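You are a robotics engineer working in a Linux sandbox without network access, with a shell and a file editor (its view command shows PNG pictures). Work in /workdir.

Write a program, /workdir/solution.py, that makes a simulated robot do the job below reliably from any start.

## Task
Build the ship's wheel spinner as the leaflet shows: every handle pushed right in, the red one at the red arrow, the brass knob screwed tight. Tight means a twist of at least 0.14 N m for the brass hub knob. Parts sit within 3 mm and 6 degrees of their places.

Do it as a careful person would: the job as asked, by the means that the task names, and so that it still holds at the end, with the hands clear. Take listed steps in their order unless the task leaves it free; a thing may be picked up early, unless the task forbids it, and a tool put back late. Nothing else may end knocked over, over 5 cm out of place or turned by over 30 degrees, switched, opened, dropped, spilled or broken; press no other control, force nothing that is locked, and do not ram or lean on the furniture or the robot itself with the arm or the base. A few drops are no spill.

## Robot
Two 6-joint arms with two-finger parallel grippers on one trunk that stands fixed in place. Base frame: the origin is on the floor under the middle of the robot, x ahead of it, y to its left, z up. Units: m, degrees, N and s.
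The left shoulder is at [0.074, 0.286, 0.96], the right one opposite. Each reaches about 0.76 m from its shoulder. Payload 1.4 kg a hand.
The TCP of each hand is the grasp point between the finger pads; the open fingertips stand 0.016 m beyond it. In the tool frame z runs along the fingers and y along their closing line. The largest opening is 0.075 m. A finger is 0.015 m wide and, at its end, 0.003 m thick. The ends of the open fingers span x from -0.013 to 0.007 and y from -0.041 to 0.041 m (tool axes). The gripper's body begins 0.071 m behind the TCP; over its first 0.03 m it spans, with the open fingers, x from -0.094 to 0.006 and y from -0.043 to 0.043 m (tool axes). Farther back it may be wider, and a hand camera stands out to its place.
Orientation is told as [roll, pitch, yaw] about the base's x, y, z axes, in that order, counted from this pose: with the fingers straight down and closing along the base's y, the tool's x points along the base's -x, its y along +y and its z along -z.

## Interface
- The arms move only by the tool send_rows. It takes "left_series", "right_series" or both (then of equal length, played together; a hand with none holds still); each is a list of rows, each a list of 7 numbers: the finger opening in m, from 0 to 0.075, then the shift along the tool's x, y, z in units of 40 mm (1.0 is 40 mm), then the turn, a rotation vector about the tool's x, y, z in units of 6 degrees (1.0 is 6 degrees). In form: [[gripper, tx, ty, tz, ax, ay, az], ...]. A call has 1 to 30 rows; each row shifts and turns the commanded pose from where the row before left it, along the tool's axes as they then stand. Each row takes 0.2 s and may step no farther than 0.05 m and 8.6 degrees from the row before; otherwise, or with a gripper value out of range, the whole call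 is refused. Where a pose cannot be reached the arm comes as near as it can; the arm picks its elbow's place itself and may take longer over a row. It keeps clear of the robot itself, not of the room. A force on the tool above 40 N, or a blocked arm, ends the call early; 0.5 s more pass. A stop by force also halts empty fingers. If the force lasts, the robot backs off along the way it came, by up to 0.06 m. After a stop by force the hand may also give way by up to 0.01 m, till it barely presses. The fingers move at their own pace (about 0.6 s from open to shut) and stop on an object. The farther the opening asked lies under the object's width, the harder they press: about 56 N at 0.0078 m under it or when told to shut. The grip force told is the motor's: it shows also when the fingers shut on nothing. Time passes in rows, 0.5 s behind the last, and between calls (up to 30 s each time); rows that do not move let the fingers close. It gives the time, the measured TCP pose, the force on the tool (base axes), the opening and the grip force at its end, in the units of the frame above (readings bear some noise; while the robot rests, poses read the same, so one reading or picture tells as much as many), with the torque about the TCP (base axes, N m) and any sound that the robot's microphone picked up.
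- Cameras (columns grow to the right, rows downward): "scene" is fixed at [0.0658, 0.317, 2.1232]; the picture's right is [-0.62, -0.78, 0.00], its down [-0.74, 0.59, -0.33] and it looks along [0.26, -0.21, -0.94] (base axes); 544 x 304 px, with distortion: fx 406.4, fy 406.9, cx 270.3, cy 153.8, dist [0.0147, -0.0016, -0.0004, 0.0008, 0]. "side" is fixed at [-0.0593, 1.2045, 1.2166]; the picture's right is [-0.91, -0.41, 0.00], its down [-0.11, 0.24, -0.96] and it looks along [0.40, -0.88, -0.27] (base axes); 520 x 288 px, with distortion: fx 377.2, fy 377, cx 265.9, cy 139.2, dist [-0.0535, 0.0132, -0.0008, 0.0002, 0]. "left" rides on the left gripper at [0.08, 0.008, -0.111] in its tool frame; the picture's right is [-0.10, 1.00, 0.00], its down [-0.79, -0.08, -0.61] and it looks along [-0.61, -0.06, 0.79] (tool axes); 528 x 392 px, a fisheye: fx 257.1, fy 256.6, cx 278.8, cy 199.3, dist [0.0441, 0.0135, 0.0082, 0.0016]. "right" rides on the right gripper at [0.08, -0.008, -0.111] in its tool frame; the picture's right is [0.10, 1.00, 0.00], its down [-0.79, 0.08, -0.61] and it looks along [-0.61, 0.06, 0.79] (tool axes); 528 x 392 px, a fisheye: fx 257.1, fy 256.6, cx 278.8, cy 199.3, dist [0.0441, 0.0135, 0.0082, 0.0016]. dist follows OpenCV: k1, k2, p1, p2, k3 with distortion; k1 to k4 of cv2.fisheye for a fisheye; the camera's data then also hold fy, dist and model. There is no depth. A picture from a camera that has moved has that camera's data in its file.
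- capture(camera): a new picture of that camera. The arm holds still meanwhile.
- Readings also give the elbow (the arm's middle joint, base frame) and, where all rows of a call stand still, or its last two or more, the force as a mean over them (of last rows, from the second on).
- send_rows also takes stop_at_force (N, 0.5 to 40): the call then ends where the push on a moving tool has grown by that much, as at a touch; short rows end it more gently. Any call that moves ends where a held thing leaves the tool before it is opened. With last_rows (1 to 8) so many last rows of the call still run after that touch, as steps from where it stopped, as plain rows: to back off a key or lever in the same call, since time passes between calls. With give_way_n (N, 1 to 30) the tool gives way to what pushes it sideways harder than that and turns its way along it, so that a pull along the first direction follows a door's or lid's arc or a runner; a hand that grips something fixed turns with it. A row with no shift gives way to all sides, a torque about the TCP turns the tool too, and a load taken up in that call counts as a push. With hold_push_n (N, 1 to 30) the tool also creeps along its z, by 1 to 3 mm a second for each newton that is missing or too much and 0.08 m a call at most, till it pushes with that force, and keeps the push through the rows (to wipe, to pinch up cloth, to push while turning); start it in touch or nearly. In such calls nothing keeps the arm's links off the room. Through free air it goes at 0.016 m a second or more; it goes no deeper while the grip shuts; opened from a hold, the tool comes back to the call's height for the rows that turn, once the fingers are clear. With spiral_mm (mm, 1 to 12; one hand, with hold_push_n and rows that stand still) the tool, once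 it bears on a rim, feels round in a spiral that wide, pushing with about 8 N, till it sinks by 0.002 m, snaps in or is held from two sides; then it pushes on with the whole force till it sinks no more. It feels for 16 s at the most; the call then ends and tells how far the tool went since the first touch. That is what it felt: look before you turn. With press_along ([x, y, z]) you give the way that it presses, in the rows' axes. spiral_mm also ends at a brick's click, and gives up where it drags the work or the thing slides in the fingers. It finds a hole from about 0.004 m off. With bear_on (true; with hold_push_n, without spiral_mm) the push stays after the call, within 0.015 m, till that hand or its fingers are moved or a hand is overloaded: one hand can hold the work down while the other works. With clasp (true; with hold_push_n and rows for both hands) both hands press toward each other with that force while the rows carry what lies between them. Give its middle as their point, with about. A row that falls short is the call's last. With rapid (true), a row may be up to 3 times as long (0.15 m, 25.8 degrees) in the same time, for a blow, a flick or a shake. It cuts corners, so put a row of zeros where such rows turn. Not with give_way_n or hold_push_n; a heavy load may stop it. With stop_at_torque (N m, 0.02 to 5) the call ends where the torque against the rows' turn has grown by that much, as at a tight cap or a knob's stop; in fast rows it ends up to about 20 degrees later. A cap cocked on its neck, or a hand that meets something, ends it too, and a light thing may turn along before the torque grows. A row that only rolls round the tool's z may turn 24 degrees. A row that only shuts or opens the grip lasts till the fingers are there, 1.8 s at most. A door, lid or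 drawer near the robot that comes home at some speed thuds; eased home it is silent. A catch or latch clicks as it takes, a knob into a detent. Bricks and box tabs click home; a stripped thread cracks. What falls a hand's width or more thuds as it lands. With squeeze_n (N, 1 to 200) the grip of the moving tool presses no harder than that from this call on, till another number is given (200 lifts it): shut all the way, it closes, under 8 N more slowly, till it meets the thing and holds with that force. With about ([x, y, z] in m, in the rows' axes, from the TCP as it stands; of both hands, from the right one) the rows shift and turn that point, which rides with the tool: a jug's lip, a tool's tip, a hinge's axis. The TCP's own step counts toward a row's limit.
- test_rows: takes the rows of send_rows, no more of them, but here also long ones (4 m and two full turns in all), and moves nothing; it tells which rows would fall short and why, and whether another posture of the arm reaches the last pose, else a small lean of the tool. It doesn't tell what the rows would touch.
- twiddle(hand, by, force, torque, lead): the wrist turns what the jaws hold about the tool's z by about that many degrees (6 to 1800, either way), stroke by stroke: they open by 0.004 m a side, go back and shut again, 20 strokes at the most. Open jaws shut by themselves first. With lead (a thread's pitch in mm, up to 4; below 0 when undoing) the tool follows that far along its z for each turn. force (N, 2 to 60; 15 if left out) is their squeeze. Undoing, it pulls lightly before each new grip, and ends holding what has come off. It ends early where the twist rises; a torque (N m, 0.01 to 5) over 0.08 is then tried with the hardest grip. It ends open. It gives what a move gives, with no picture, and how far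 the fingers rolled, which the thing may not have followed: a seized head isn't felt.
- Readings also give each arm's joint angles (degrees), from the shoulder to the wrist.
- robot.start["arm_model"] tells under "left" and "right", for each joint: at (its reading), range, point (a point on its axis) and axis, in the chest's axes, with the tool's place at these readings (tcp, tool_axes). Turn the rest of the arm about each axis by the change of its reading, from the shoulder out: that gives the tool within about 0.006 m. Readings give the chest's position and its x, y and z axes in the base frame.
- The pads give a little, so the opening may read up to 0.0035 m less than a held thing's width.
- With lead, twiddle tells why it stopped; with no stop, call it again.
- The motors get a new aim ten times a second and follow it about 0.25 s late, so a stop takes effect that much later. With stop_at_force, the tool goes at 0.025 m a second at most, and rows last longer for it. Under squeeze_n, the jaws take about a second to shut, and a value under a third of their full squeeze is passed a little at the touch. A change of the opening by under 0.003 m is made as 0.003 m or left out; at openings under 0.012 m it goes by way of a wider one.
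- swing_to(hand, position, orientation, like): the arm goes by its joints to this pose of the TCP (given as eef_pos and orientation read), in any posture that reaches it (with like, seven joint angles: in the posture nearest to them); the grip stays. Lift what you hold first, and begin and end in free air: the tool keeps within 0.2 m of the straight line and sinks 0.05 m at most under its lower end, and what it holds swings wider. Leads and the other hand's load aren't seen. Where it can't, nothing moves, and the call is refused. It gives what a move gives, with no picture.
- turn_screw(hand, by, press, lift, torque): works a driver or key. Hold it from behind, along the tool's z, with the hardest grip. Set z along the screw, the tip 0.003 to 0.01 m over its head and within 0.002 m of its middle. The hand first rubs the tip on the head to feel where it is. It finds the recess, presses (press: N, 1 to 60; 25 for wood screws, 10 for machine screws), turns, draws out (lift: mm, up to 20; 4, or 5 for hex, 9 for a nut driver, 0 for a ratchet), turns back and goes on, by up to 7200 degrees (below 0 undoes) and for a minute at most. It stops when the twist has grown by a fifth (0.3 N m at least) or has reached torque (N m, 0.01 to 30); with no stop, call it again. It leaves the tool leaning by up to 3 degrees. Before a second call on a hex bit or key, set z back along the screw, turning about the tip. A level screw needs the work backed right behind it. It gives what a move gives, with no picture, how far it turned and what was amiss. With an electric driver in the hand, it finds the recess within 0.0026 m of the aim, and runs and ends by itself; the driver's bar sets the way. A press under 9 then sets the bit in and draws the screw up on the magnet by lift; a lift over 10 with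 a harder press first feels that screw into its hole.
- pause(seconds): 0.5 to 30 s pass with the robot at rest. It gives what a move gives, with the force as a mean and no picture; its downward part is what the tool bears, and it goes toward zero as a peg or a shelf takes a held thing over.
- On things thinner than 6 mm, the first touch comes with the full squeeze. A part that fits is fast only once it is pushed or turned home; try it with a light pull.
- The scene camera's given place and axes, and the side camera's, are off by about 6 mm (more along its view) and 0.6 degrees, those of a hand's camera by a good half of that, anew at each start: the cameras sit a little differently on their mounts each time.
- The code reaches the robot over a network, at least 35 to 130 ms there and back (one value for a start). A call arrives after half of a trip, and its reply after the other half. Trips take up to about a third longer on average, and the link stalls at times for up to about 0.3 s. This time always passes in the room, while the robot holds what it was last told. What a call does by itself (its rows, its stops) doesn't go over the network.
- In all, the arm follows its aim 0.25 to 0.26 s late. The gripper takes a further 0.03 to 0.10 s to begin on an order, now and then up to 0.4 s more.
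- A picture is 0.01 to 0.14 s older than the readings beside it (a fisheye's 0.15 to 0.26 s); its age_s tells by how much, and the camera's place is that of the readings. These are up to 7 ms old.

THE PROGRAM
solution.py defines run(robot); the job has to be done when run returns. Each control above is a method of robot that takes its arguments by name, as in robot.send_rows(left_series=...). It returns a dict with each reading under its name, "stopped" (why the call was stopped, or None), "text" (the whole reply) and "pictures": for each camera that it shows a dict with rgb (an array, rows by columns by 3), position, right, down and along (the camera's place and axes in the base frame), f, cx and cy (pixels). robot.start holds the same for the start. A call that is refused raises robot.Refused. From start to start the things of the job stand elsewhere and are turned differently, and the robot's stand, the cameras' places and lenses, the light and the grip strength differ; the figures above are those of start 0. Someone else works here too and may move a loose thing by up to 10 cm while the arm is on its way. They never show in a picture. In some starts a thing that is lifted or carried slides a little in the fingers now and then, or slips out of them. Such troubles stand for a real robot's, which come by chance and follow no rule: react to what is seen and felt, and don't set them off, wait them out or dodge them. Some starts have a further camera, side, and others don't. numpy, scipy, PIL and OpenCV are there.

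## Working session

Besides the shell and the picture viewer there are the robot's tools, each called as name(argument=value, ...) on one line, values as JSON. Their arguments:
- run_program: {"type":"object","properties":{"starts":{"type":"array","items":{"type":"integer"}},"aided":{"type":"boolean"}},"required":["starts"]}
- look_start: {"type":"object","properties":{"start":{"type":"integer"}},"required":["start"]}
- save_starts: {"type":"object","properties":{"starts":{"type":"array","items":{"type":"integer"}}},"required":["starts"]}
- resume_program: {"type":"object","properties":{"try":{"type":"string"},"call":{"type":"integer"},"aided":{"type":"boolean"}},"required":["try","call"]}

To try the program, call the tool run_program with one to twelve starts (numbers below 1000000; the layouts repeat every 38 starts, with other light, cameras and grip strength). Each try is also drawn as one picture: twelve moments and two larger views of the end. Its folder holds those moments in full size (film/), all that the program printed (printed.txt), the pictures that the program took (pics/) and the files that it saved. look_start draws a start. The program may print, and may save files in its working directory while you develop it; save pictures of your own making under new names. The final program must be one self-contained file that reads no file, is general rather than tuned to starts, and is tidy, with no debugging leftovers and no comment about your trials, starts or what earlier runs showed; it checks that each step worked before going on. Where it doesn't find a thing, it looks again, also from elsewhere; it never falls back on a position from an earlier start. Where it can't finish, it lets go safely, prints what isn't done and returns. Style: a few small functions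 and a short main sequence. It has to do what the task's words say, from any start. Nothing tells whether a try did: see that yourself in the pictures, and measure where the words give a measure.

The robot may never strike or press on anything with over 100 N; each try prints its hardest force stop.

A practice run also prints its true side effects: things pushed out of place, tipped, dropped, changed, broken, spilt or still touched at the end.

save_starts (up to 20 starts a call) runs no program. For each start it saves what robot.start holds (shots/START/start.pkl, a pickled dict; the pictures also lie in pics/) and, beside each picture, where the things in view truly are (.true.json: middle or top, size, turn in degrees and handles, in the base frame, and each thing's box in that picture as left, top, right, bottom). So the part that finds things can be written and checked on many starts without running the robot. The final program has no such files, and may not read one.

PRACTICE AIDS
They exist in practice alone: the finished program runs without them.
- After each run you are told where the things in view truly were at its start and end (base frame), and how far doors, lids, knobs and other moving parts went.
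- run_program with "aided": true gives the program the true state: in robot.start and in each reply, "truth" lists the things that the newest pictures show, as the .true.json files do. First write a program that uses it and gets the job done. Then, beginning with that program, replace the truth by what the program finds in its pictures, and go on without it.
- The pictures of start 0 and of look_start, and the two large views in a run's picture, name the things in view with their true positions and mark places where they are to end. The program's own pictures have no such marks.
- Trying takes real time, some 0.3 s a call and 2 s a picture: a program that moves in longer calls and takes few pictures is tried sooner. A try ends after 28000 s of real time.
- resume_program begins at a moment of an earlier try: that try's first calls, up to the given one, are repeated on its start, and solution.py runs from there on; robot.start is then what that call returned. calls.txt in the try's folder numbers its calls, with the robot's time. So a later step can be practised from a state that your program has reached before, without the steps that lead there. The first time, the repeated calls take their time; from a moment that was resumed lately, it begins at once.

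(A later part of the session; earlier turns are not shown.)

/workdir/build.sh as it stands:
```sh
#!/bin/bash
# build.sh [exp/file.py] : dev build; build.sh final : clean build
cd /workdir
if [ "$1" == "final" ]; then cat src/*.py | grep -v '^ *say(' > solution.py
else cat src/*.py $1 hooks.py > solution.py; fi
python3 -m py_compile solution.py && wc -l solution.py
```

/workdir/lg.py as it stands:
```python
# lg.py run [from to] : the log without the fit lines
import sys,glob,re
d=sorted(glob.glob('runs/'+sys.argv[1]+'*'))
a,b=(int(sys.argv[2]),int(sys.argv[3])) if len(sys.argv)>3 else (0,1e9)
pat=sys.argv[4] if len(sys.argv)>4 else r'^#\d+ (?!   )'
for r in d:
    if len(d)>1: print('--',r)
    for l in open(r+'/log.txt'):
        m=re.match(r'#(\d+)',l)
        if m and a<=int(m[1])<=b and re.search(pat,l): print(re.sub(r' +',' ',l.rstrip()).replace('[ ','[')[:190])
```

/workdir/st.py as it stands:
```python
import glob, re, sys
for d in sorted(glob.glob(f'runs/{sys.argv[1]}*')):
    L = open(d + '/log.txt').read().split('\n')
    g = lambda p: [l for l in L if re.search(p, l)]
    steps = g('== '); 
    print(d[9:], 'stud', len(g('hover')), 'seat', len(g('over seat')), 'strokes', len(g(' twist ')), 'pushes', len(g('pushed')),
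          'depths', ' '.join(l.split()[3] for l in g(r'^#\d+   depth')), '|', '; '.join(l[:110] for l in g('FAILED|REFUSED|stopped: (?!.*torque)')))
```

View /workdir/v/b.png

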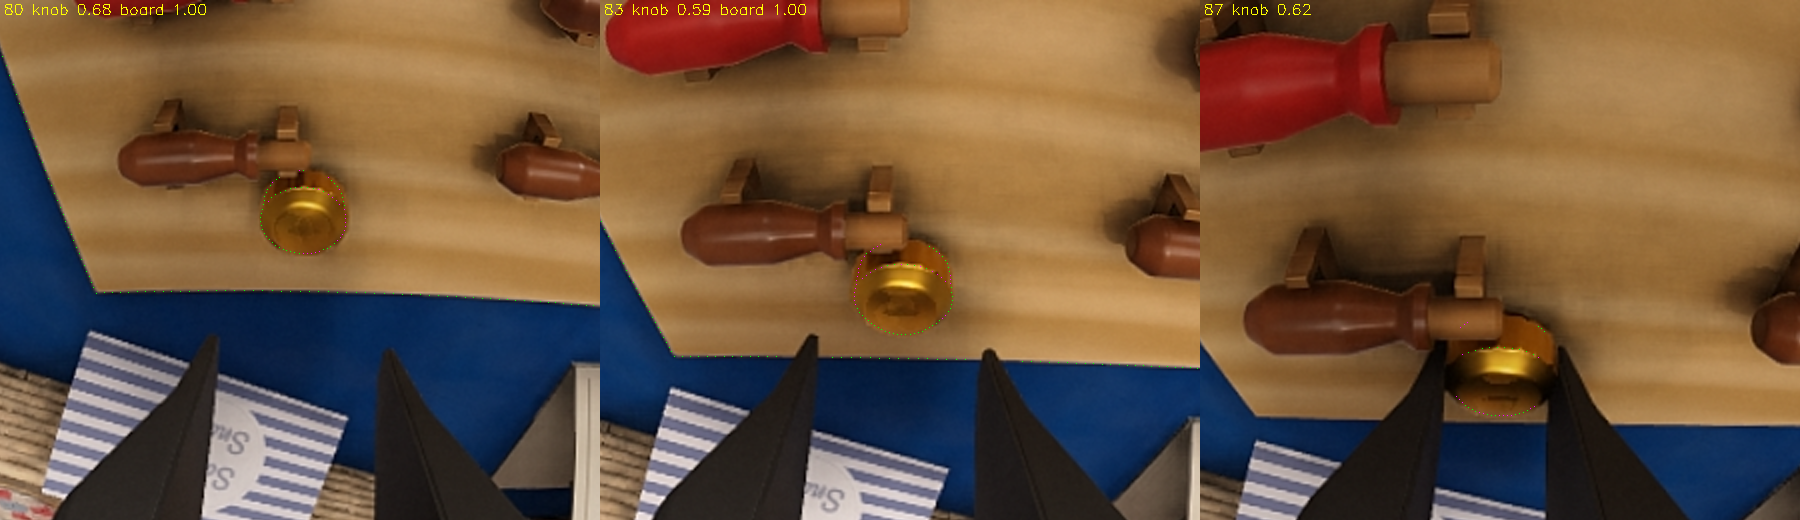

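```bash
cd /workdir && ./build.sh
```

```text
1588 solution.py
```

run_program(starts=[47,124,98,70,62,65,66,67,68,69,74,75])

```text
start 47: the program ran to its end; ended at 941 s after 668 calls; force stops 0; side effects: none; picture: runs/035_start47/film.png
truly, at the start (base frame, m): numbered spinner base middle [0.456, 0.154, 0.797], turned 9.0 degrees; ship wheel middle [0.392, 0.525, 0.78], turned -95.0 degrees; wheel handle middle [0.376, -0.084, 0.788], turned 176.0 degrees; wheel handle middle [0.384, -0.208, 0.788], turned 176.0 degrees; wheel handle middle [0.434, -0.08, 0.788], turned 176.0 degrees; red wheel handle middle [0.442, -0.205, 0.788], turned 176.0 degrees; wheel handle middle [0.492, -0.076, 0.788], turned 176.0 degrees; wheel handle middle [0.5, -0.201, 0.788], turned 176.0 degrees; brass hub knob middle [0.546, -0.106, 0.781], turned -86.0 degrees; handle board middle [0.46, -0.142, 0.773], turned -86.0 degrees; wheel board middle [0.447, 0.45, 0.771], turned -90.0 degrees; spinner leaflet middle [0.72, 0.13, 0.893], turned -90.0 degrees
truly, at the end (base frame, m): numbered spinner base middle [0.455, 0.163, 0.797], turned 5.0 degrees; ship wheel middle [0.455, 0.163, 0.811], turned -69.0 degrees; wheel handle middle [0.518, 0.242, 0.81], turned -49.0 degrees; wheel handle middle [0.355, 0.179, 0.81], turned 68.0 degrees; wheel handle middle [0.556, 0.148, 0.81], turned -111.0 degrees; red wheel handle middle [0.492, 0.068, 0.81], turned -172.0 degrees; wheel handle middle [0.418, 0.257, 0.81], turned 11.0 degrees; wheel handle middle [0.392, 0.084, 0.81], turned 129.0 degrees; brass hub knob middle [0.455, 0.163, 0.836], turned 14.0 degrees; wheel board middle [0.447, 0.45, 0.771], turned -90.0 degrees; handle board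 middle [0.459, -0.142, 0.773], turned -87.0 degrees; side plate middle [0.43, -0.59, 0.77], turned -90.0 degrees; striped menu card middle [0.677, -0.304, 0.799], turned -121.0 degrees; wrapped lifebuoy biscuit middle [0.694, -0.437, 0.831], turned -119.0 degrees; wrapped lifebuoy biscuit middle [0.695, -0.436, 0.813], turned -122.0 degrees; wrapped sailboat biscuit middle [0.695, -0.437, 0.795], turned -123.0 degrees
calls 668 cpu 83 robot time 941.2

start 124: the program ran to its end; ended at 917 s after 657 calls; force stops 0; side effects: none; picture: runs/035_start124/film.png
truly, at the start (base frame, m): numbered spinner base middle [0.538, 0.197, 0.797], turned -92.0 degrees; ship wheel middle [0.494, 0.567, 0.78], turned 3.0 degrees; wheel handle middle [0.422, -0.048, 0.788], turned 170.0 degrees; wheel handle middle [0.417, -0.173, 0.788], turned 170.0 degrees; wheel handle middle [0.479, -0.05, 0.788], turned 170.0 degrees; red wheel handle middle [0.475, -0.175, 0.788], turned 170.0 degrees; wheel handle middle [0.537, -0.052, 0.788], turned 170.0 degrees; wheel handle middle [0.533, -0.177, 0.788], turned 170.0 degrees; brass hub knob middle [0.588, -0.087, 0.781], turned -92.0 degrees; handle board middle [0.499, -0.114, 0.773], turned -92.0 degrees
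truly, at the end (base frame, m): numbered spinner base middle [0.543, 0.203, 0.797], turned -98.0 degrees; ship wheel middle [0.543, 0.203, 0.811], turned -71.0 degrees; wheel handle middle [0.608, 0.28, 0.81], turned -51.0 degrees; wheel handle middle [0.444, 0.222, 0.81], turned 62.0 degrees; wheel handle middle [0.642, 0.184, 0.81], turned 89.0 degrees; red wheel handle middle [0.577, 0.108, 0.81], turned -171.0 degrees; wheel handle middle [0.509, 0.299, 0.81], turned 9.0 degrees; wheel handle middle [0.477, 0.127, 0.81], turned 110.0 degrees; brass hub knob middle [0.543, 0.203, 0.836], turned 0.0 degrees; handle board middle [0.499, -0.114, 0.773], turned -92.0 degrees; wheel board middle [0.499, 0.512, 0.771], turned -93.0 degrees; side plate middle [0.48, -0.54, 0.77], turned -90.0 degrees; striped menu card middle [0.727, -0.254, 0.799], turned -121.0 degrees
calls 657 cpu 89 robot time 916.8

start 98: the program ran to its end; ended at 928 s after 643 calls; force stops 0; side effects: none; picture: runs/035_start98/film.png
truly, at the start (base frame, m): numbered spinner base middle [0.405, 0.017, 0.797], turned 172.0 degrees; ship wheel middle [0.392, 0.268, 0.78], turned 180.0 degrees; wheel handle middle [0.329, -0.224, 0.788], turned 173.0 degrees; wheel handle middle [0.331, -0.349, 0.788], turned 173.0 degrees; wheel handle middle [0.387, -0.223, 0.788], turned 173.0 degrees; red wheel handle middle [0.389, -0.348, 0.788], turned 173.0 degrees; wheel handle middle [0.445, -0.222, 0.788], turned 173.0 degrees; wheel handle middle [0.447, -0.347, 0.788], turned 173.0 degrees; brass hub knob middle [0.497, -0.254, 0.781], turned -89.0 degrees; handle board middle [0.41, -0.286, 0.773], turned -89.0 degrees; spinner leaflet middle [0.67, 0.03, 0.893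], turned -90.0 degrees; striped menu card middle [0.627, -0.404, 0.799], turned -121.0 degrees; wheel board middle [0.402, 0.364, 0.771], turned -92.0 degrees
truly, at the end (base frame, m): numbered spinner base middle [0.42, 0.038, 0.797], turned 163.0 degrees; ship wheel middle [0.42, 0.039, 0.811], turned -77.0 degrees; wheel handle middle [0.494, 0.108, 0.81], turned -58.0 degrees; wheel handle middle [0.323, 0.069, 0.81], turned 60.0 degrees; wheel handle middle [0.518, 0.008, 0.81], turned -121.0 degrees; red wheel handle middle [0.443, -0.061, 0.81], turned -179.0 degrees; wheel handle middle [0.397, 0.137, 0.81], turned 1.0 degrees; wheel handle middle [0.346, -0.03, 0.81], turned 120.0 degrees; brass hub knob middle [0.42, 0.038, 0.836], turned 6.0 degrees; handle board middle [0.409, -0.286, 0.773], turned -89.0 degrees; wheel board middle [0.402, 0.364, 0.771], turned -92.0 degrees; striped menu card middle [0.627, -0.404, 0.799], turned -121.0 degrees; striped menu card middle [0.644, 0.406, 0.802], turned -55.0 degrees; wrapped lifebuoy biscuit middle [0.644, -0.537, 0.831], turned -119.0 degrees; wrapped whale biscuit middle [0.669, 0.501, 0.831], turned -53.0 degrees; wrapped lifebuoy biscuit middle [0.666, 0.5, 0.813], turned -55.0 degrees
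calls 643 cpu 82 robot time 927.7

start 70: the program ran to its end; ended at 894 s after 596 calls; force stops 0; side effects: none; picture: runs/035_start70/film.png
truly, at the start (base frame, m): numbered spinner base middle [0.478, 0.166, 0.797], turned 99.0 degrees; ship wheel middle [0.398, 0.533, 0.78], turned -39.0 degrees; wheel handle middle [0.382, -0.102, 0.788], turned 172.0 degrees; wheel handle middle [0.382, -0.227, 0.788], turned 172.0 degrees; wheel handle middle [0.44, -0.102, 0.788], turned 172.0 degrees; red wheel handle middle [0.44, -0.227, 0.788], turned 172.0 degrees; wheel handle middle [0.498, -0.102, 0.788], turned 172.0 degrees; wheel handle middle [0.498, -0.227, 0.788], turned 172.0 degrees; brass hub knob middle [0.579, -0.128, 0.781], turned 87.0 degrees; side plate middle [0.43, -0.59, 0.77], turned -90.0 degrees; handle board middle [0.462, -0.165, 0.773], turned -90.0 degrees
truly, at the end (base frame, m): numbered spinner base middle [0.486, 0.181, 0.797], turned 94.0 degrees; ship wheel middle [0.486, 0.18, 0.811], turned -74.0 degrees; wheel handle middle [0.556, 0.253, 0.81], turned -55.0 degrees; wheel handle middle [0.388, 0.206, 0.81], turned -94.0 degrees; wheel handle middle [0.585, 0.157, 0.81], turned -114.0 degrees; red wheel handle middle [0.515, 0.083, 0.81], turned -174.0 degrees; wheel handle middle [0.458, 0.277, 0.81], turned 6.0 degrees; wheel handle middle [0.416, 0.107, 0.81], turned 125.0 degrees; brass hub knob middle [0.486, 0.181, 0.836], turned 150.0 degrees; handle board middle [0.462, -0.165, 0.773], turned -90.0 degrees; wheel board middle [0.462, 0.465, 0.771], turned -90.0 degrees; side plate middle [0.43, -0.59, 0.77], turned -90.0 degrees; striped menu card middle [0.677, -0.304, 0.799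], turned -121.0 degrees; wrapped lifebuoy biscuit middle [0.694, -0.437, 0.831], turned -119.0 degrees; spinner leaflet middle [0.72, 0.13, 0.893], turned -90.0 degrees
calls 596 cpu 74 robot time 893.6

start 62: the program ran to its end; ended at 917 s after 626 calls; force stops 0; side effects: none; picture: runs/035_start62/film.png
truly, at the start (base frame, m): numbered spinner base middle [0.458, 0.174, 0.797], turned 90.0 degrees; ship wheel middle [0.413, 0.483, 0.78], turned 133.0 degrees; wheel handle middle [0.386, -0.078, 0.788], turned 171.0 degrees; wheel handle middle [0.383, -0.203, 0.788], turned 171.0 degrees; wheel handle middle [0.444, -0.079, 0.788], turned 171.0 degrees; red wheel handle middle [0.441, -0.204, 0.788], turned 171.0 degrees; wheel handle middle [0.502, -0.081, 0.788], turned 171.0 degrees; wheel handle middle [0.499, -0.206, 0.788], turned 171.0 degrees; brass hub knob middle [0.553, -0.115, 0.781], turned -91.0 degrees; side plate middle [0.43, -0.54, 0.77], turned -90.0 degrees; handle board middle [0.465, -0.143, 0.773], turned -91.0 degrees
truly, at the end (base frame, m): numbered spinner base middle [0.463, 0.2, 0.797], turned 82.0 degrees; ship wheel middle [0.463, 0.2, 0.811], turned -69.0 degrees; wheel handle middle [0.526, 0.28, 0.81], turned -50.0 degrees; wheel handle middle [0.363, 0.216, 0.81], turned 69.0 degrees; wheel handle middle [0.563, 0.185, 0.81], turned -110.0 degrees; red wheel handle middle [0.498, 0.106, 0.81], turned -173.0 degrees; wheel handle middle [0.426, 0.294, 0.81], turned 10.0 degrees; wheel handle middle [0.399, 0.122, 0.81], turned 130.0 degrees; brass hub knob middle [0.463, 0.2, 0.836], turned 5.0 degrees; handle board middle [0.463, -0.143, 0.773], turned -91.0 degrees; wheel board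 middle [0.462, 0.515, 0.771], turned -90.0 degrees; side plate middle [0.43, -0.54, 0.77], turned -90.0 degrees; striped menu card middle [0.677, -0.254, 0.799], turned -121.0 degrees; wrapped lifebuoy biscuit middle [0.694, -0.387, 0.831], turned -119.0 degrees; wrapped lifebuoy biscuit middle [0.695, -0.386, 0.813], turned -122.0 degrees; wrapped sailboat biscuit middle [0.695, -0.387, 0.795], turned -123.0 degrees
calls 626 cpu 80 robot time 917.3

start 65: the program ran to its end; ended at 975 s after 683 calls; force stops 0; side effects: none; picture: runs/035_start65/film.png
truly, at the start (base frame, m): numbered spinner base middle [0.521, 0.112, 0.797], turned -88.0 degrees; ship wheel middle [0.467, 0.367, 0.78], turned -113.0 degrees; wheel handle middle [0.427, -0.128, 0.788], turned 174.0 degrees; wheel handle middle [0.432, -0.253, 0.788], turned 174.0 degrees; wheel handle middle [0.485, -0.126, 0.788], turned 174.0 degrees; red wheel handle middle [0.49, -0.251, 0.788], turned 174.0 degrees; wheel handle middle [0.543, -0.124, 0.788], turned 174.0 degrees; wheel handle middle [0.548, -0.249, 0.788], turned 174.0 degrees; brass hub knob middle [0.619, -0.154, 0.781], turned -111.0 degrees; side plate middle [0.48, -0.64, 0.77], turned -90.0 degrees; handle board middle [0.509, -0.188, 0.773], turned -88.0 degrees
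truly, at the end (base frame, m): numbered spinner base middle [0.527, 0.118, 0.797], turned -88.0 degrees; ship wheel middle [0.527, 0.118, 0.811], turned -82.0 degrees; wheel handle middle [0.606, 0.182, 0.81], turned -62.0 degrees; wheel handle middle [0.433, 0.155, 0.81], turned 58.0 degrees; wheel handle middle [0.621, 0.08, 0.81], turned 79.0 degrees; red wheel handle middle [0.543, 0.018, 0.81], turned 178.0 degrees; wheel handle middle [0.512, 0.218, 0.81], turned -2.0 degrees; wheel handle middle [0.449, 0.055, 0.81], turned 117.0 degrees; brass hub knob middle [0.527, 0.118, 0.836], turned -14.0 degrees; wheel board middle [0.501, 0.404, 0.771], turned -86.0 degrees; handle board middle [0.509, -0.188, 0.773], turned -88.0 degrees; side plate middle [0.48, -0.64, 0.77], turned -90.0 degrees; striped menu card middle [0.727, -0.354, 0.799], turned -121.0 degrees
calls 683 cpu 80 robot time 974.5

start 66: the program ran to its end; ended at 926 s after 628 calls; force stops 0; side effects: none; picture: runs/035_start66/film.png
truly, at the start (base frame, m): numbered spinner base middle [0.467, 0.137, 0.797], turned 107.0 degrees; ship wheel middle [0.46, 0.463, 0.78], turned 60.0 degrees; wheel handle middle [0.381, -0.115, 0.788], turned 167.0 degrees; wheel handle middle [0.371, -0.24, 0.788], turned 167.0 degrees; wheel handle middle [0.439, -0.12, 0.788], turned 167.0 degrees; red wheel handle middle [0.429, -0.244, 0.788], turned 167.0 degrees; wheel handle middle [0.497, -0.125, 0.788], turned 167.0 degrees; wheel handle middle [0.486, -0.249, 0.788], turned 167.0 degrees; brass hub knob middle [0.546, -0.162, 0.781], turned -95.0 degrees; side plate middle [0.43, -0.59, 0.77], turned -90.0 degrees; handle board middle [0.456, -0.185, 0.773],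 turned -95.0 degrees
truly, at the end (base frame, m): numbered spinner base middle [0.478, 0.152, 0.797], turned 101.0 degrees; ship wheel middle [0.478, 0.152, 0.811], turned -73.0 degrees; wheel handle middle [0.548, 0.226, 0.81], turned -55.0 degrees; wheel handle middle [0.379, 0.176, 0.81], turned 62.0 degrees; wheel handle middle [0.577, 0.129, 0.81], turned -113.0 degrees; red wheel handle middle [0.508, 0.054, 0.81], turned -175.0 degrees; wheel handle middle [0.449, 0.249, 0.81], turned 3.0 degrees; wheel handle middle [0.408, 0.078, 0.81], turned -30.0 degrees; brass hub knob middle [0.478, 0.152, 0.836], turned 2.0 degrees; handle board middle [0.455, -0.185, 0.773], turned -95.0 degrees; wheel board middle [0.46, 0.463, 0.771], turned -90.0 degrees; side plate middle [0.43, -0.59, 0.77], turned -90.0 degrees; striped menu card middle [0.677, -0.304, 0.799], turned -121.0 degrees; wrapped lifebuoy biscuit middle [0.694, -0.437, 0.831], turned -119.0 degrees; wrapped lifebuoy biscuit middle [0.695, -0.436, 0.813], turned -122.0 degrees; wrapped sailboat biscuit middle [0.695, -0.437, 0.795], turned -123.0 degrees
calls 628 cpu 72 robot time 926.1

start 67: the program ran to its end; ended at 1006 s after 694 calls; force stops 0; side effects: none; picture: runs/035_start67/film.png
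truly, at the start (base frame, m): numbered spinner base middle [0.428, 0.126, 0.797], turned 2.0 degrees; ship wheel middle [0.394, 0.465, 0.78], turned -127.0 degrees; wheel handle middle [0.364, -0.137, 0.788], turned 174.0 degrees; wheel handle middle [0.368, -0.262, 0.788], turned 174.0 degrees; wheel handle middle [0.422, -0.135, 0.788], turned 174.0 degrees; red wheel handle middle [0.426, -0.26, 0.788], turned 174.0 degrees; wheel handle middle [0.48, -0.133, 0.788], turned 174.0 degrees; wheel handle middle [0.483, -0.258, 0.788], turned 174.0 degrees; brass hub knob middle [0.533, -0.165, 0.781], turned -88.0 degrees; side plate middle [0.43, -0.59, 0.77], turned -90.0 degrees; handle board middle [0.446, -0.198, 0.773], turned -88.0 degrees
truly, at the end (base frame, m): numbered spinner base middle [0.438, 0.161, 0.797], turned -11.0 degrees; ship wheel middle [0.439, 0.161, 0.811], turned -70.0 degrees; wheel handle middle [0.504, 0.239, 0.81], turned -51.0 degrees; wheel handle middle [0.339, 0.18, 0.81], turned 67.0 degrees; wheel handle middle [0.538, 0.142, 0.81], turned -114.0 degrees; red wheel handle middle [0.473, 0.066, 0.81], turned -173.0 degrees; wheel handle middle [0.405, 0.257, 0.81], turned 8.0 degrees; wheel handle middle [0.374, 0.084, 0.81], turned 127.0 degrees; brass hub knob middle [0.438, 0.161, 0.836], turned 1.0 degrees; handle board middle [0.445, -0.198, 0.773], turned -89.0 degrees; wheel board middle [0.447, 0.471, 0.771], turned -91.0 degrees; side plate middle [0.43, -0.59, 0.77], turned -90.0 degrees; striped menu card middle [0.677, -0.304, 0.799], turned -121.0 degrees; wrapped lifebuoy biscuit middle [0.694, -0.437, 0.831], turned -119.0 degrees; wrapped lifebuoy biscuit middle [0.695, -0.436, 0.813], turned -122.0 degrees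; wrapped sailboat biscuit middle [0.695, -0.437, 0.795], turned -123.0 degrees
calls 694 cpu 85 robot time 1005.8

start 68: the program ran to its end; ended at 867 s after 598 calls; force stops 0; side effects: none; picture: runs/035_start68/film.png
truly, at the start (base frame, m): numbered spinner base middle [0.467, 0.125, 0.797], turned -102.0 degrees; ship wheel middle [0.405, 0.495, 0.78], turned 45.0 degrees; wheel handle middle [0.381, -0.125, 0.788], turned 173.0 degrees; wheel handle middle [0.383, -0.25, 0.788], turned 173.0 degrees; wheel handle middle [0.439, -0.124, 0.788], turned 173.0 degrees; red wheel handle middle [0.441, -0.249, 0.788], turned 173.0 degrees; wheel handle middle [0.497, -0.123, 0.788], turned 173.0 degrees; wheel handle middle [0.499, -0.248, 0.788], turned 173.0 degrees; brass hub knob middle [0.549, -0.155, 0.781], turned -89.0 degrees; handle board middle [0.462, -0.187, 0.773], turned -89.0 degrees; striped menu card middle [0.677, -0.304, 0.799], turned -121.0 degrees; side plate middle [0.43, -0.59, 0.77], turned -90.0 degrees
truly, at the end (base frame, m): numbered spinner base middle [0.479, 0.139, 0.797], turned -107.0 degrees; ship wheel middle [0.479, 0.139, 0.811], turned -73.0 degrees; wheel handle middle [0.549, 0.213, 0.81], turned 147.0 degrees; wheel handle middle [0.381, 0.161, 0.81], turned 65.0 degrees; wheel handle middle [0.578, 0.117, 0.81], turned -114.0 degrees; red wheel handle middle [0.509, 0.041, 0.81], turned -178.0 degrees; wheel handle middle [0.449, 0.236, 0.81], turned 5.0 degrees; wheel handle middle [0.411, 0.065, 0.81], turned 125.0 degrees; brass hub knob middle [0.479, 0.139, 0.836], turned 12.0 degrees; handle board middle [0.462, -0.187, 0.773], turned -89.0 degrees; wheel board middle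 [0.454, 0.467, 0.771], turned -87.0 degrees; side plate middle [0.43, -0.59, 0.77], turned -90.0 degrees; striped menu card middle [0.677, -0.304, 0.799], turned -121.0 degrees; wrapped lifebuoy biscuit middle [0.694, -0.437, 0.831], turned -119.0 degrees; wrapped lifebuoy biscuit middle [0.695, -0.436, 0.813], turned -122.0 degrees; wrapped sailboat biscuit middle [0.695, -0.437, 0.795], turned -123.0 degrees
calls 598 cpu 74 robot time 867.0

start 69: the program ran to its end; ended at 1008 s after 722 calls; force stops 0; side effects: none; picture: runs/035_start69/film.png
truly, at the start (base frame, m): numbered spinner base middle [0.447, 0.14, 0.797], turned -78.0 degrees; ship wheel middle [0.44, 0.444, 0.78], turned 60.0 degrees; wheel handle middle [0.364, -0.128, 0.788], turned 171.0 degrees; wheel handle middle [0.363, -0.253, 0.788], turned 171.0 degrees; wheel handle middle [0.422, -0.129, 0.788], turned 171.0 degrees; red wheel handle middle [0.421, -0.254, 0.788], turned 171.0 degrees; wheel handle middle [0.48, -0.129, 0.788], turned 171.0 degrees; wheel handle middle [0.479, -0.254, 0.788], turned 171.0 degrees; brass hub knob middle [0.532, -0.163, 0.781], turned -91.0 degrees; handle board middle [0.443, -0.192, 0.773], turned -91.0 degrees; striped menu card middle [0.677, -0.304, 0.799], turned -121.0 degrees; wheel board middle [0.44, 0.444, 0.771], turned -90.0 degrees; spinner leaflet middle [0.72, 0.13, 0.893], turned -90.0 degrees
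truly, at the end (base frame, m): numbered spinner base middle [0.446, 0.144, 0.797], turned -97.0 degrees; ship wheel middle [0.446, 0.144, 0.811], turned -68.0 degrees; wheel handle middle [0.509, 0.223, 0.81], turned 152.0 degrees; wheel handle middle [0.346, 0.157, 0.81], turned 71.0 degrees; wheel handle middle [0.547, 0.13, 0.81], turned -109.0 degrees; red wheel handle middle [0.485, 0.05, 0.81], turned -169.0 degrees; wheel handle middle [0.408, 0.237, 0.81], turned 11.0 degrees; wheel handle middle [0.384, 0.064, 0.81], turned 121.0 degrees; brass hub knob middle [0.446, 0.144, 0.836], turned -2.0 degrees; handle board middle [0.443, -0.192, 0.773], turned -91.0 degrees; wheel board middle [0.441, 0.444, 0.771], turned -90.0 degrees; side plate middle [0.43, -0.59, 0.77], turned -90.0 degrees; striped menu card middle [0.677, -0.304, 0.799], turned -121.0 degrees; wrapped lifebuoy biscuit middle [0.694, -0.437, 0.831], turned -119.0 degrees; spinner leaflet middle [0.72, 0.13, 0.893], turned -90.0 degrees
calls 722 cpu 88 robot time 1007.6

start 74: the program ran to its end; ended at 980 s after 712 calls; force stops 0; side effects: none; picture: runs/035_start74/film.png
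truly, at the start (base frame, m): numbered spinner base middle [0.491, 0.129, 0.797], turned 86.0 degrees; ship wheel middle [0.499, 0.42, 0.78], turned 54.0 degrees; wheel handle middle [0.426, -0.109, 0.788], turned 172.0 degrees; wheel handle middle [0.425, -0.234, 0.788], turned 172.0 degrees; wheel handle middle [0.484, -0.109, 0.788], turned 172.0 degrees; red wheel handle middle [0.483, -0.234, 0.788], turned 172.0 degrees; wheel handle middle [0.542, -0.109, 0.788], turned 172.0 degrees; wheel handle middle [0.541, -0.234, 0.788], turned 172.0 degrees; brass hub knob middle [0.594, -0.142, 0.781], turned -90.0 degrees; side plate middle [0.48, -0.64, 0.77], turned -90.0 degrees; wheel board middle [0.499, 0.42, 0.771], turned -96.0 degrees; handle board middle [0.506, -0.172, 0.773], turned -90.0 degrees
truly, at the end (base frame, m): numbered spinner base middle [0.5, 0.143, 0.797], turned 81.0 degrees; ship wheel middle [0.5, 0.143, 0.811], turned -75.0 degrees; wheel handle middle [0.572, 0.215, 0.81], turned -58.0 degrees; wheel handle middle [0.403, 0.17, 0.81], turned 62.0 degrees; wheel handle middle [0.598, 0.117, 0.81], turned -117.0 degrees; red wheel handle middle [0.526, 0.046, 0.81], turned -177.0 degrees; wheel handle middle [0.475, 0.241, 0.81], turned 2.0 degrees; wheel handle middle [0.428, 0.072, 0.81], turned 123.0 degrees; brass hub knob middle [0.5, 0.143, 0.836], turned 1.0 degrees; handle board middle [0.506, -0.172, 0.773], turned -90.0 degrees; wheel board middle [0.499, 0.42, 0.771], turned -96.0 degrees; side plate middle [0.48, -0.64, 0.77], turned -90.0 degrees; striped menu card middle [0.727, -0.354, 0.799], turned -121.0 degrees
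calls 712 cpu 91 robot time 979.5

start 75: the program ran to its end; ended at 873 s after 579 calls; force stops 0; side effects: none; picture: runs/035_start75/film.png
truly, at the start (base frame, m): numbered spinner base middle [0.457, 0.101, 0.797], turned -90.0 degrees; ship wheel middle [0.445, 0.439, 0.78], turned 57.0 degrees; wheel handle middle [0.38, -0.135, 0.788], turned 166.0 degrees; wheel handle middle [0.367, -0.26, 0.788], turned 166.0 degrees; wheel handle middle [0.438, -0.142, 0.788], turned 166.0 degrees; red wheel handle middle [0.425, -0.266, 0.788], turned 166.0 degrees; wheel handle middle [0.495, -0.148, 0.788], turned 166.0 degrees; wheel handle middle [0.482, -0.272, 0.788], turned 166.0 degrees; brass hub knob middle [0.546, -0.196, 0.781], turned -60.0 degrees; side plate middle [0.43, -0.64, 0.77], turned -90.0 degrees; handle board middle [0.453, -0.207, 0.773], turned -96.0 degrees
truly, at the end (base frame, m): numbered spinner base middle [0.465, 0.112, 0.797], turned -98.0 degrees; ship wheel middle [0.465, 0.112, 0.811], turned -76.0 degrees; wheel handle middle [0.538, 0.182, 0.81], turned -56.0 degrees; wheel handle middle [0.368, 0.14, 0.81], turned 61.0 degrees; wheel handle middle [0.563, 0.084, 0.81], turned -117.0 degrees; red wheel handle middle [0.49, 0.014, 0.81], turned -177.0 degrees; wheel handle middle [0.441, 0.21, 0.81], turned 1.0 degrees; wheel handle middle [0.392, 0.042, 0.81], turned 121.0 degrees; brass hub knob middle [0.465, 0.112, 0.836], turned 33.0 degrees; handle board middle [0.452, -0.207, 0.773], turned -96.0 degrees; wheel board middle [0.445, 0.439, 0.771], turned -93.0 degrees; striped menu card middle [0.677, -0.354, 0.799], turned -121.0 degrees; side plate middle [0.43, -0.64, 0.77],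 turned -90.0 degrees; striped menu card middle [0.694, 0.456, 0.802], turned -55.0 degrees; wrapped lifebuoy biscuit middle [0.694, -0.487, 0.831], turned -119.0 degrees; wrapped lifebuoy biscuit middle [0.695, -0.486, 0.813], turned -122.0 degrees
calls 579 cpu 67 robot time 873.2
```

```bash
cd /workdir; python3 st.py 035; ls runs/035_start47; python3 lg.py 035 0 9999 'heading|rim grip.*-0.00|^#\d+ grip' | tr '\n' ' ' | cut -c1-1500; python3 lg.py 035_start67 0 9999 'twist|knob height' | tail -14
```

```text
start124 stud 2 seat 5 strokes 23 pushes 9 depths 15.6 15.8 15.7 15.7 15.7 15.7 | 
start47 stud 1 seat 8 strokes 23 pushes 10 depths 15.8 16.0 15.9 15.9 15.8 15.9 | 
start62 stud 1 seat 4 strokes 23 pushes 6 depths 15.7 15.8 15.6 15.9 15.8 15.8 | 
start65 stud 2 seat 8 strokes 23 pushes 6 depths 15.4 15.6 15.5 15.7 15.5 15.6 | 
start66 stud 1 seat 5 strokes 23 pushes 6 depths 15.2 15.9 15.6 15.9 14.8 15.4 | 
start67 stud 1 seat 5 strokes 23 pushes 6 depths 14.5 11.4 15.9 16.1 16.0 15.9 15.6 16.3 | #380 FAILED fit_handle a handle is not right in
start68 stud 1 seat 6 strokes 23 pushes 8 depths 15.3 15.8 15.5 15.7 15.7 15.7 | 
start69 stud 1 seat 5 strokes 23 pushes 10 depths 15.7 15.7 15.5 15.9 15.5 15.6 | 
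start70 stud 1 seat 5 strokes 23 pushes 7 depths 15.7 16.1 15.8 15.8 15.6 15.8 | #87 FAILED fit_knob the knob is not to be seen in the hand
start74 stud 1 seat 14 strokes 23 pushes 6 depths 15.6 16.0 15.5 15.8 15.6 15.5 | #23   send_rows stopped: stopped in row 4 (left hand): the held thing left the tool; the commanded pose is now; #23 FAILED mount_wheel a part slipped out of the fingers
start75 stud 2 seat 5 strokes 23 pushes 6 depths 15.4 16.0 15.6 15.9 15.8 15.7 | 
start98 stud 1 seat 8 strokes 25 pushes 6 depths 16.1 15.3 16.0 16.1 16.0 15.7 | 
calls.txt
film
film.png
log.pkl
log.txt
pics
printed.txt
solution.py
-- runs/035_start124 #10 grip [150, -1, 10] -53 0.112 #15 grip [150, -1, 10] -53 0.127 #55 heading 0 #76 heading 0 -- runs/035_start47 #10 grip [90, -1, 10] -1 0.169 #65 heading 0 #84 heading 0 -- runs/035_start62 #10 grip [270, 1, 10] -397 0.112 #48 heading 0 #68 heading 0 -- runs/035_start65 #10 grip [270, 1, 15] -402 0.118 #64 heading 0 #83 heading 0 -- runs/035_start66 #10 grip [270, 1, 10] -382 0.075 #54 heading 0 #74 heading 0 -- runs/035_start67 #10 grip [150, -1, 10] -65 0.122 #51 heading 0 #72 heading 0 -- runs/035_start68 #10 grip [150, -1, 10] -83 0.131 #57 heading 0 #85 heading 0 -- runs/035_start69 #10 grip [270, 1, 10] -402 0.075 #51 heading 0 #70 heading 0 -- runs/035_start70 #10 grip [90, -1, 10] -17 0.168 #52 heading 0 #71 heading 0 #98 heading 40 -- runs/035_start74 #10 grip [270, 1, 10] -381 0.075 #29 grip [90, -1, 10] -21 0.063 #111 heading 0 #133 heading 0 -- runs/035_start75 #10 grip [270, 1, 10] -385 0.075 #52 heading 0 #71 heading 0 -- runs/035_start98 #10 grip [270, 1, 10] -400 0.174 #62 heading 0 #82 heading 0 
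#213 twist 100 None [0.09 0.16 0.08]
#217 knob height 0.58 0.0497 None
#220 twist 100 None [-0.08 0.21 0.14]
#225 knob height 0.68 0.0493 None
#227 twist 100 None [-0.08 0.03 0.06]
#231 knob height 0.72 0.049 None
#234 twist 100 None [0.06 -0.41 0.07]
#238 knob height 0.7 0.0485 None
#241 twist 100 None [-0.07 0.1 0.08]
#246 knob height 0.62 0.0481 None
#249 twist 100 stopped in row 19 (left hand): the torque grew by [-0.05 0.07 -0.07]
#253 knob height 0.64 0.0479 None
#255 twist 14 stopped in row 20 (left hand): the torque grew by [-0.13 0.04 -0.05]
#259 knob height 0.59 0.0479 None
```

View /workdir/runs/035_start67/film.png

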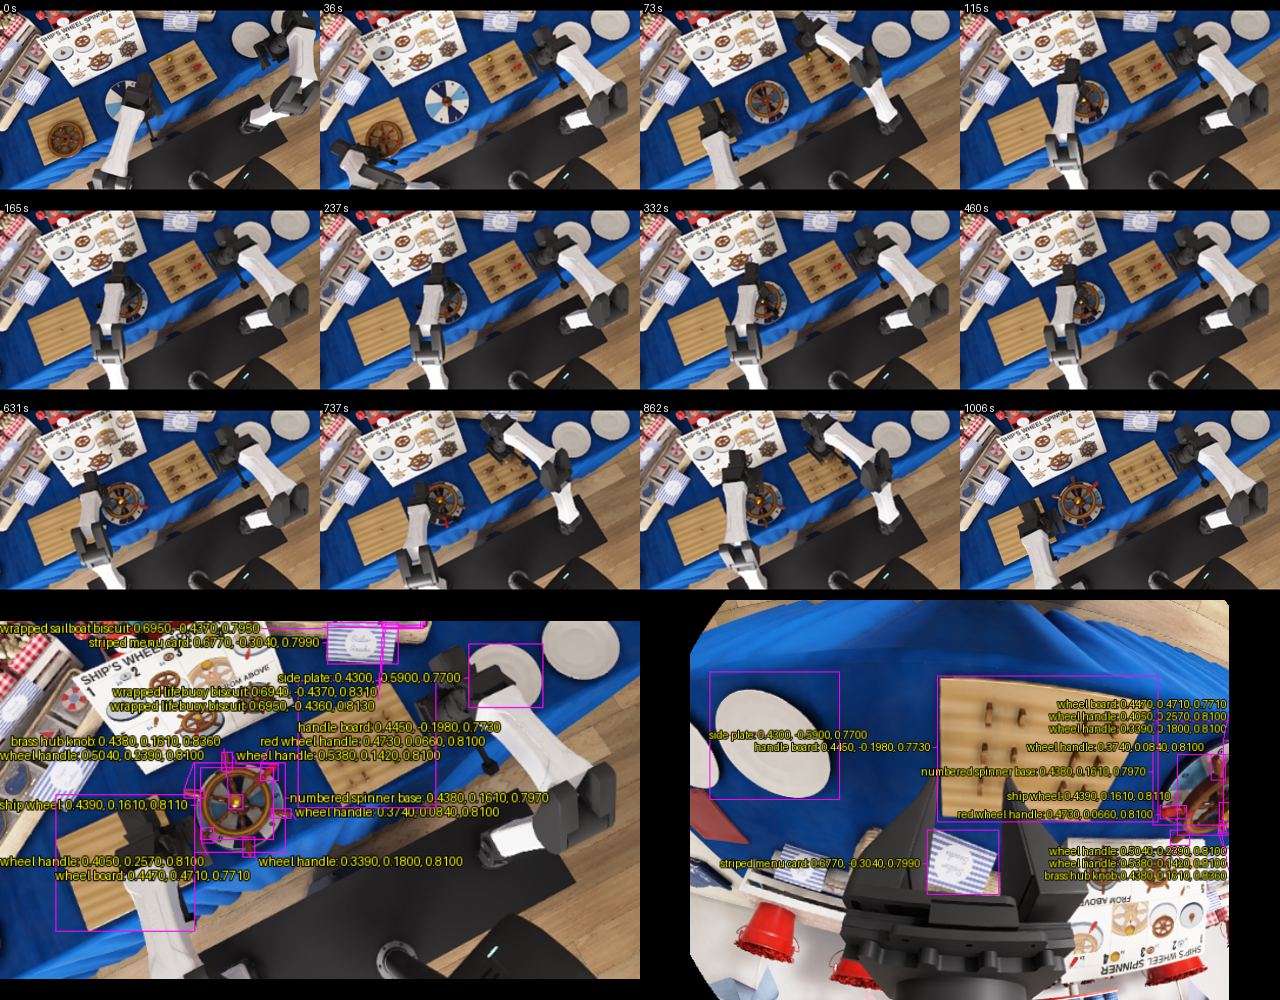

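```bash
cd /workdir && ls && cat build.sh && wc -l src/*.py && python3 lg.py 035_start70 70 105
```

```text
__pycache__
board5.pkl
build.sh
calls.py
dev.py
disc5.pkl
e1.py
ed.py
exp
h1.py
h10.py
h2.py
h3.py
h4.py
h5.pkl
h5.py
h6.py
h7.py
h8.py
h9.py
hooks.py
jumps.py
k1.py
k2.py
k3.py
k4.py
k5.py
k6.py
k7.py
k8.py
k9.py
lg.py
mm.py
mont.py
pics
runs
sh.py
shots
solution.py
src
src_v1
src_v2
src_v3
src_v4
st.py
start0
t1.py
t10.py
t11.py
t12.py
t13.py
t14.py
t15.py
t16.py
t2.py
t3.py
t4.py
t5.py
t6.py
t7.py
t8.py
t9.py
tt.py
up.py
v
wheel5.pkl
#!/bin/bash
# build.sh [exp/file.py] : dev build; build.sh final : clean build
cd /workdir
if [ "$1" == "final" ]; then cat src/*.py | grep -v '^ *say(' > solution.py
else cat src/*.py $1 hooks.py > solution.py; fi
python3 -m py_compile solution.py && wc -l solution.py
   91 src/a_geom.py
   47 src/b_view.py
  153 src/c_fit.py
  108 src/d_models.py
  127 src/e_search.py
  161 src/f_hand.py
  274 src/g_job.py
  233 src/h_knob.py
  297 src/i_handles.py
 1491 total
#71 heading 0
#75 spinner [0.1 0.1 46.2] tilt [-0.1 0.1] yaw -7.0 None None
#75 knob [354.6 28.2 760. ] tilt [0. 0.] yaw -0.8 None
#78 spinner [0.1 0.1 46.1] tilt [-0.1 0.1] yaw -6.9 None None
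#78 knob [353.7 27. 760. ] tilt [0. 0.] yaw -1.6 None
#80 take 0.0302 0.0003
#82 held [2. 0. 21.9] tilt [0.3 -9.9] yaw 138.3
#87 spinner [0.2 0. 46.1] tilt [-0. -0.2] yaw -6.4 None None
#87 FAILED fit_knob the knob is not to be seen in the hand
#95 == fit_knob
#95 lean, swing 10 50
#98 spinner [0.1 0.1 46. ] tilt [-0. 0.] yaw -5.9 None None
#98 knob [357.9 30.4 760. ] tilt [0. 0.] yaw -0.1 None
#98 heading 40
#101 spinner [0.2 0. 46.1] tilt [-0.1 0.2] yaw -6.0 None None
#101 knob [359.1 30.3 760. ] tilt [0. 0.] yaw -1.0 None
#104 spinner [0.1 0. 46.1] tilt [-0.1 0.3] yaw -6.4 None None
#104 knob [358.5 29.3 760. ] tilt [0. 0.] yaw -0.5 None
```

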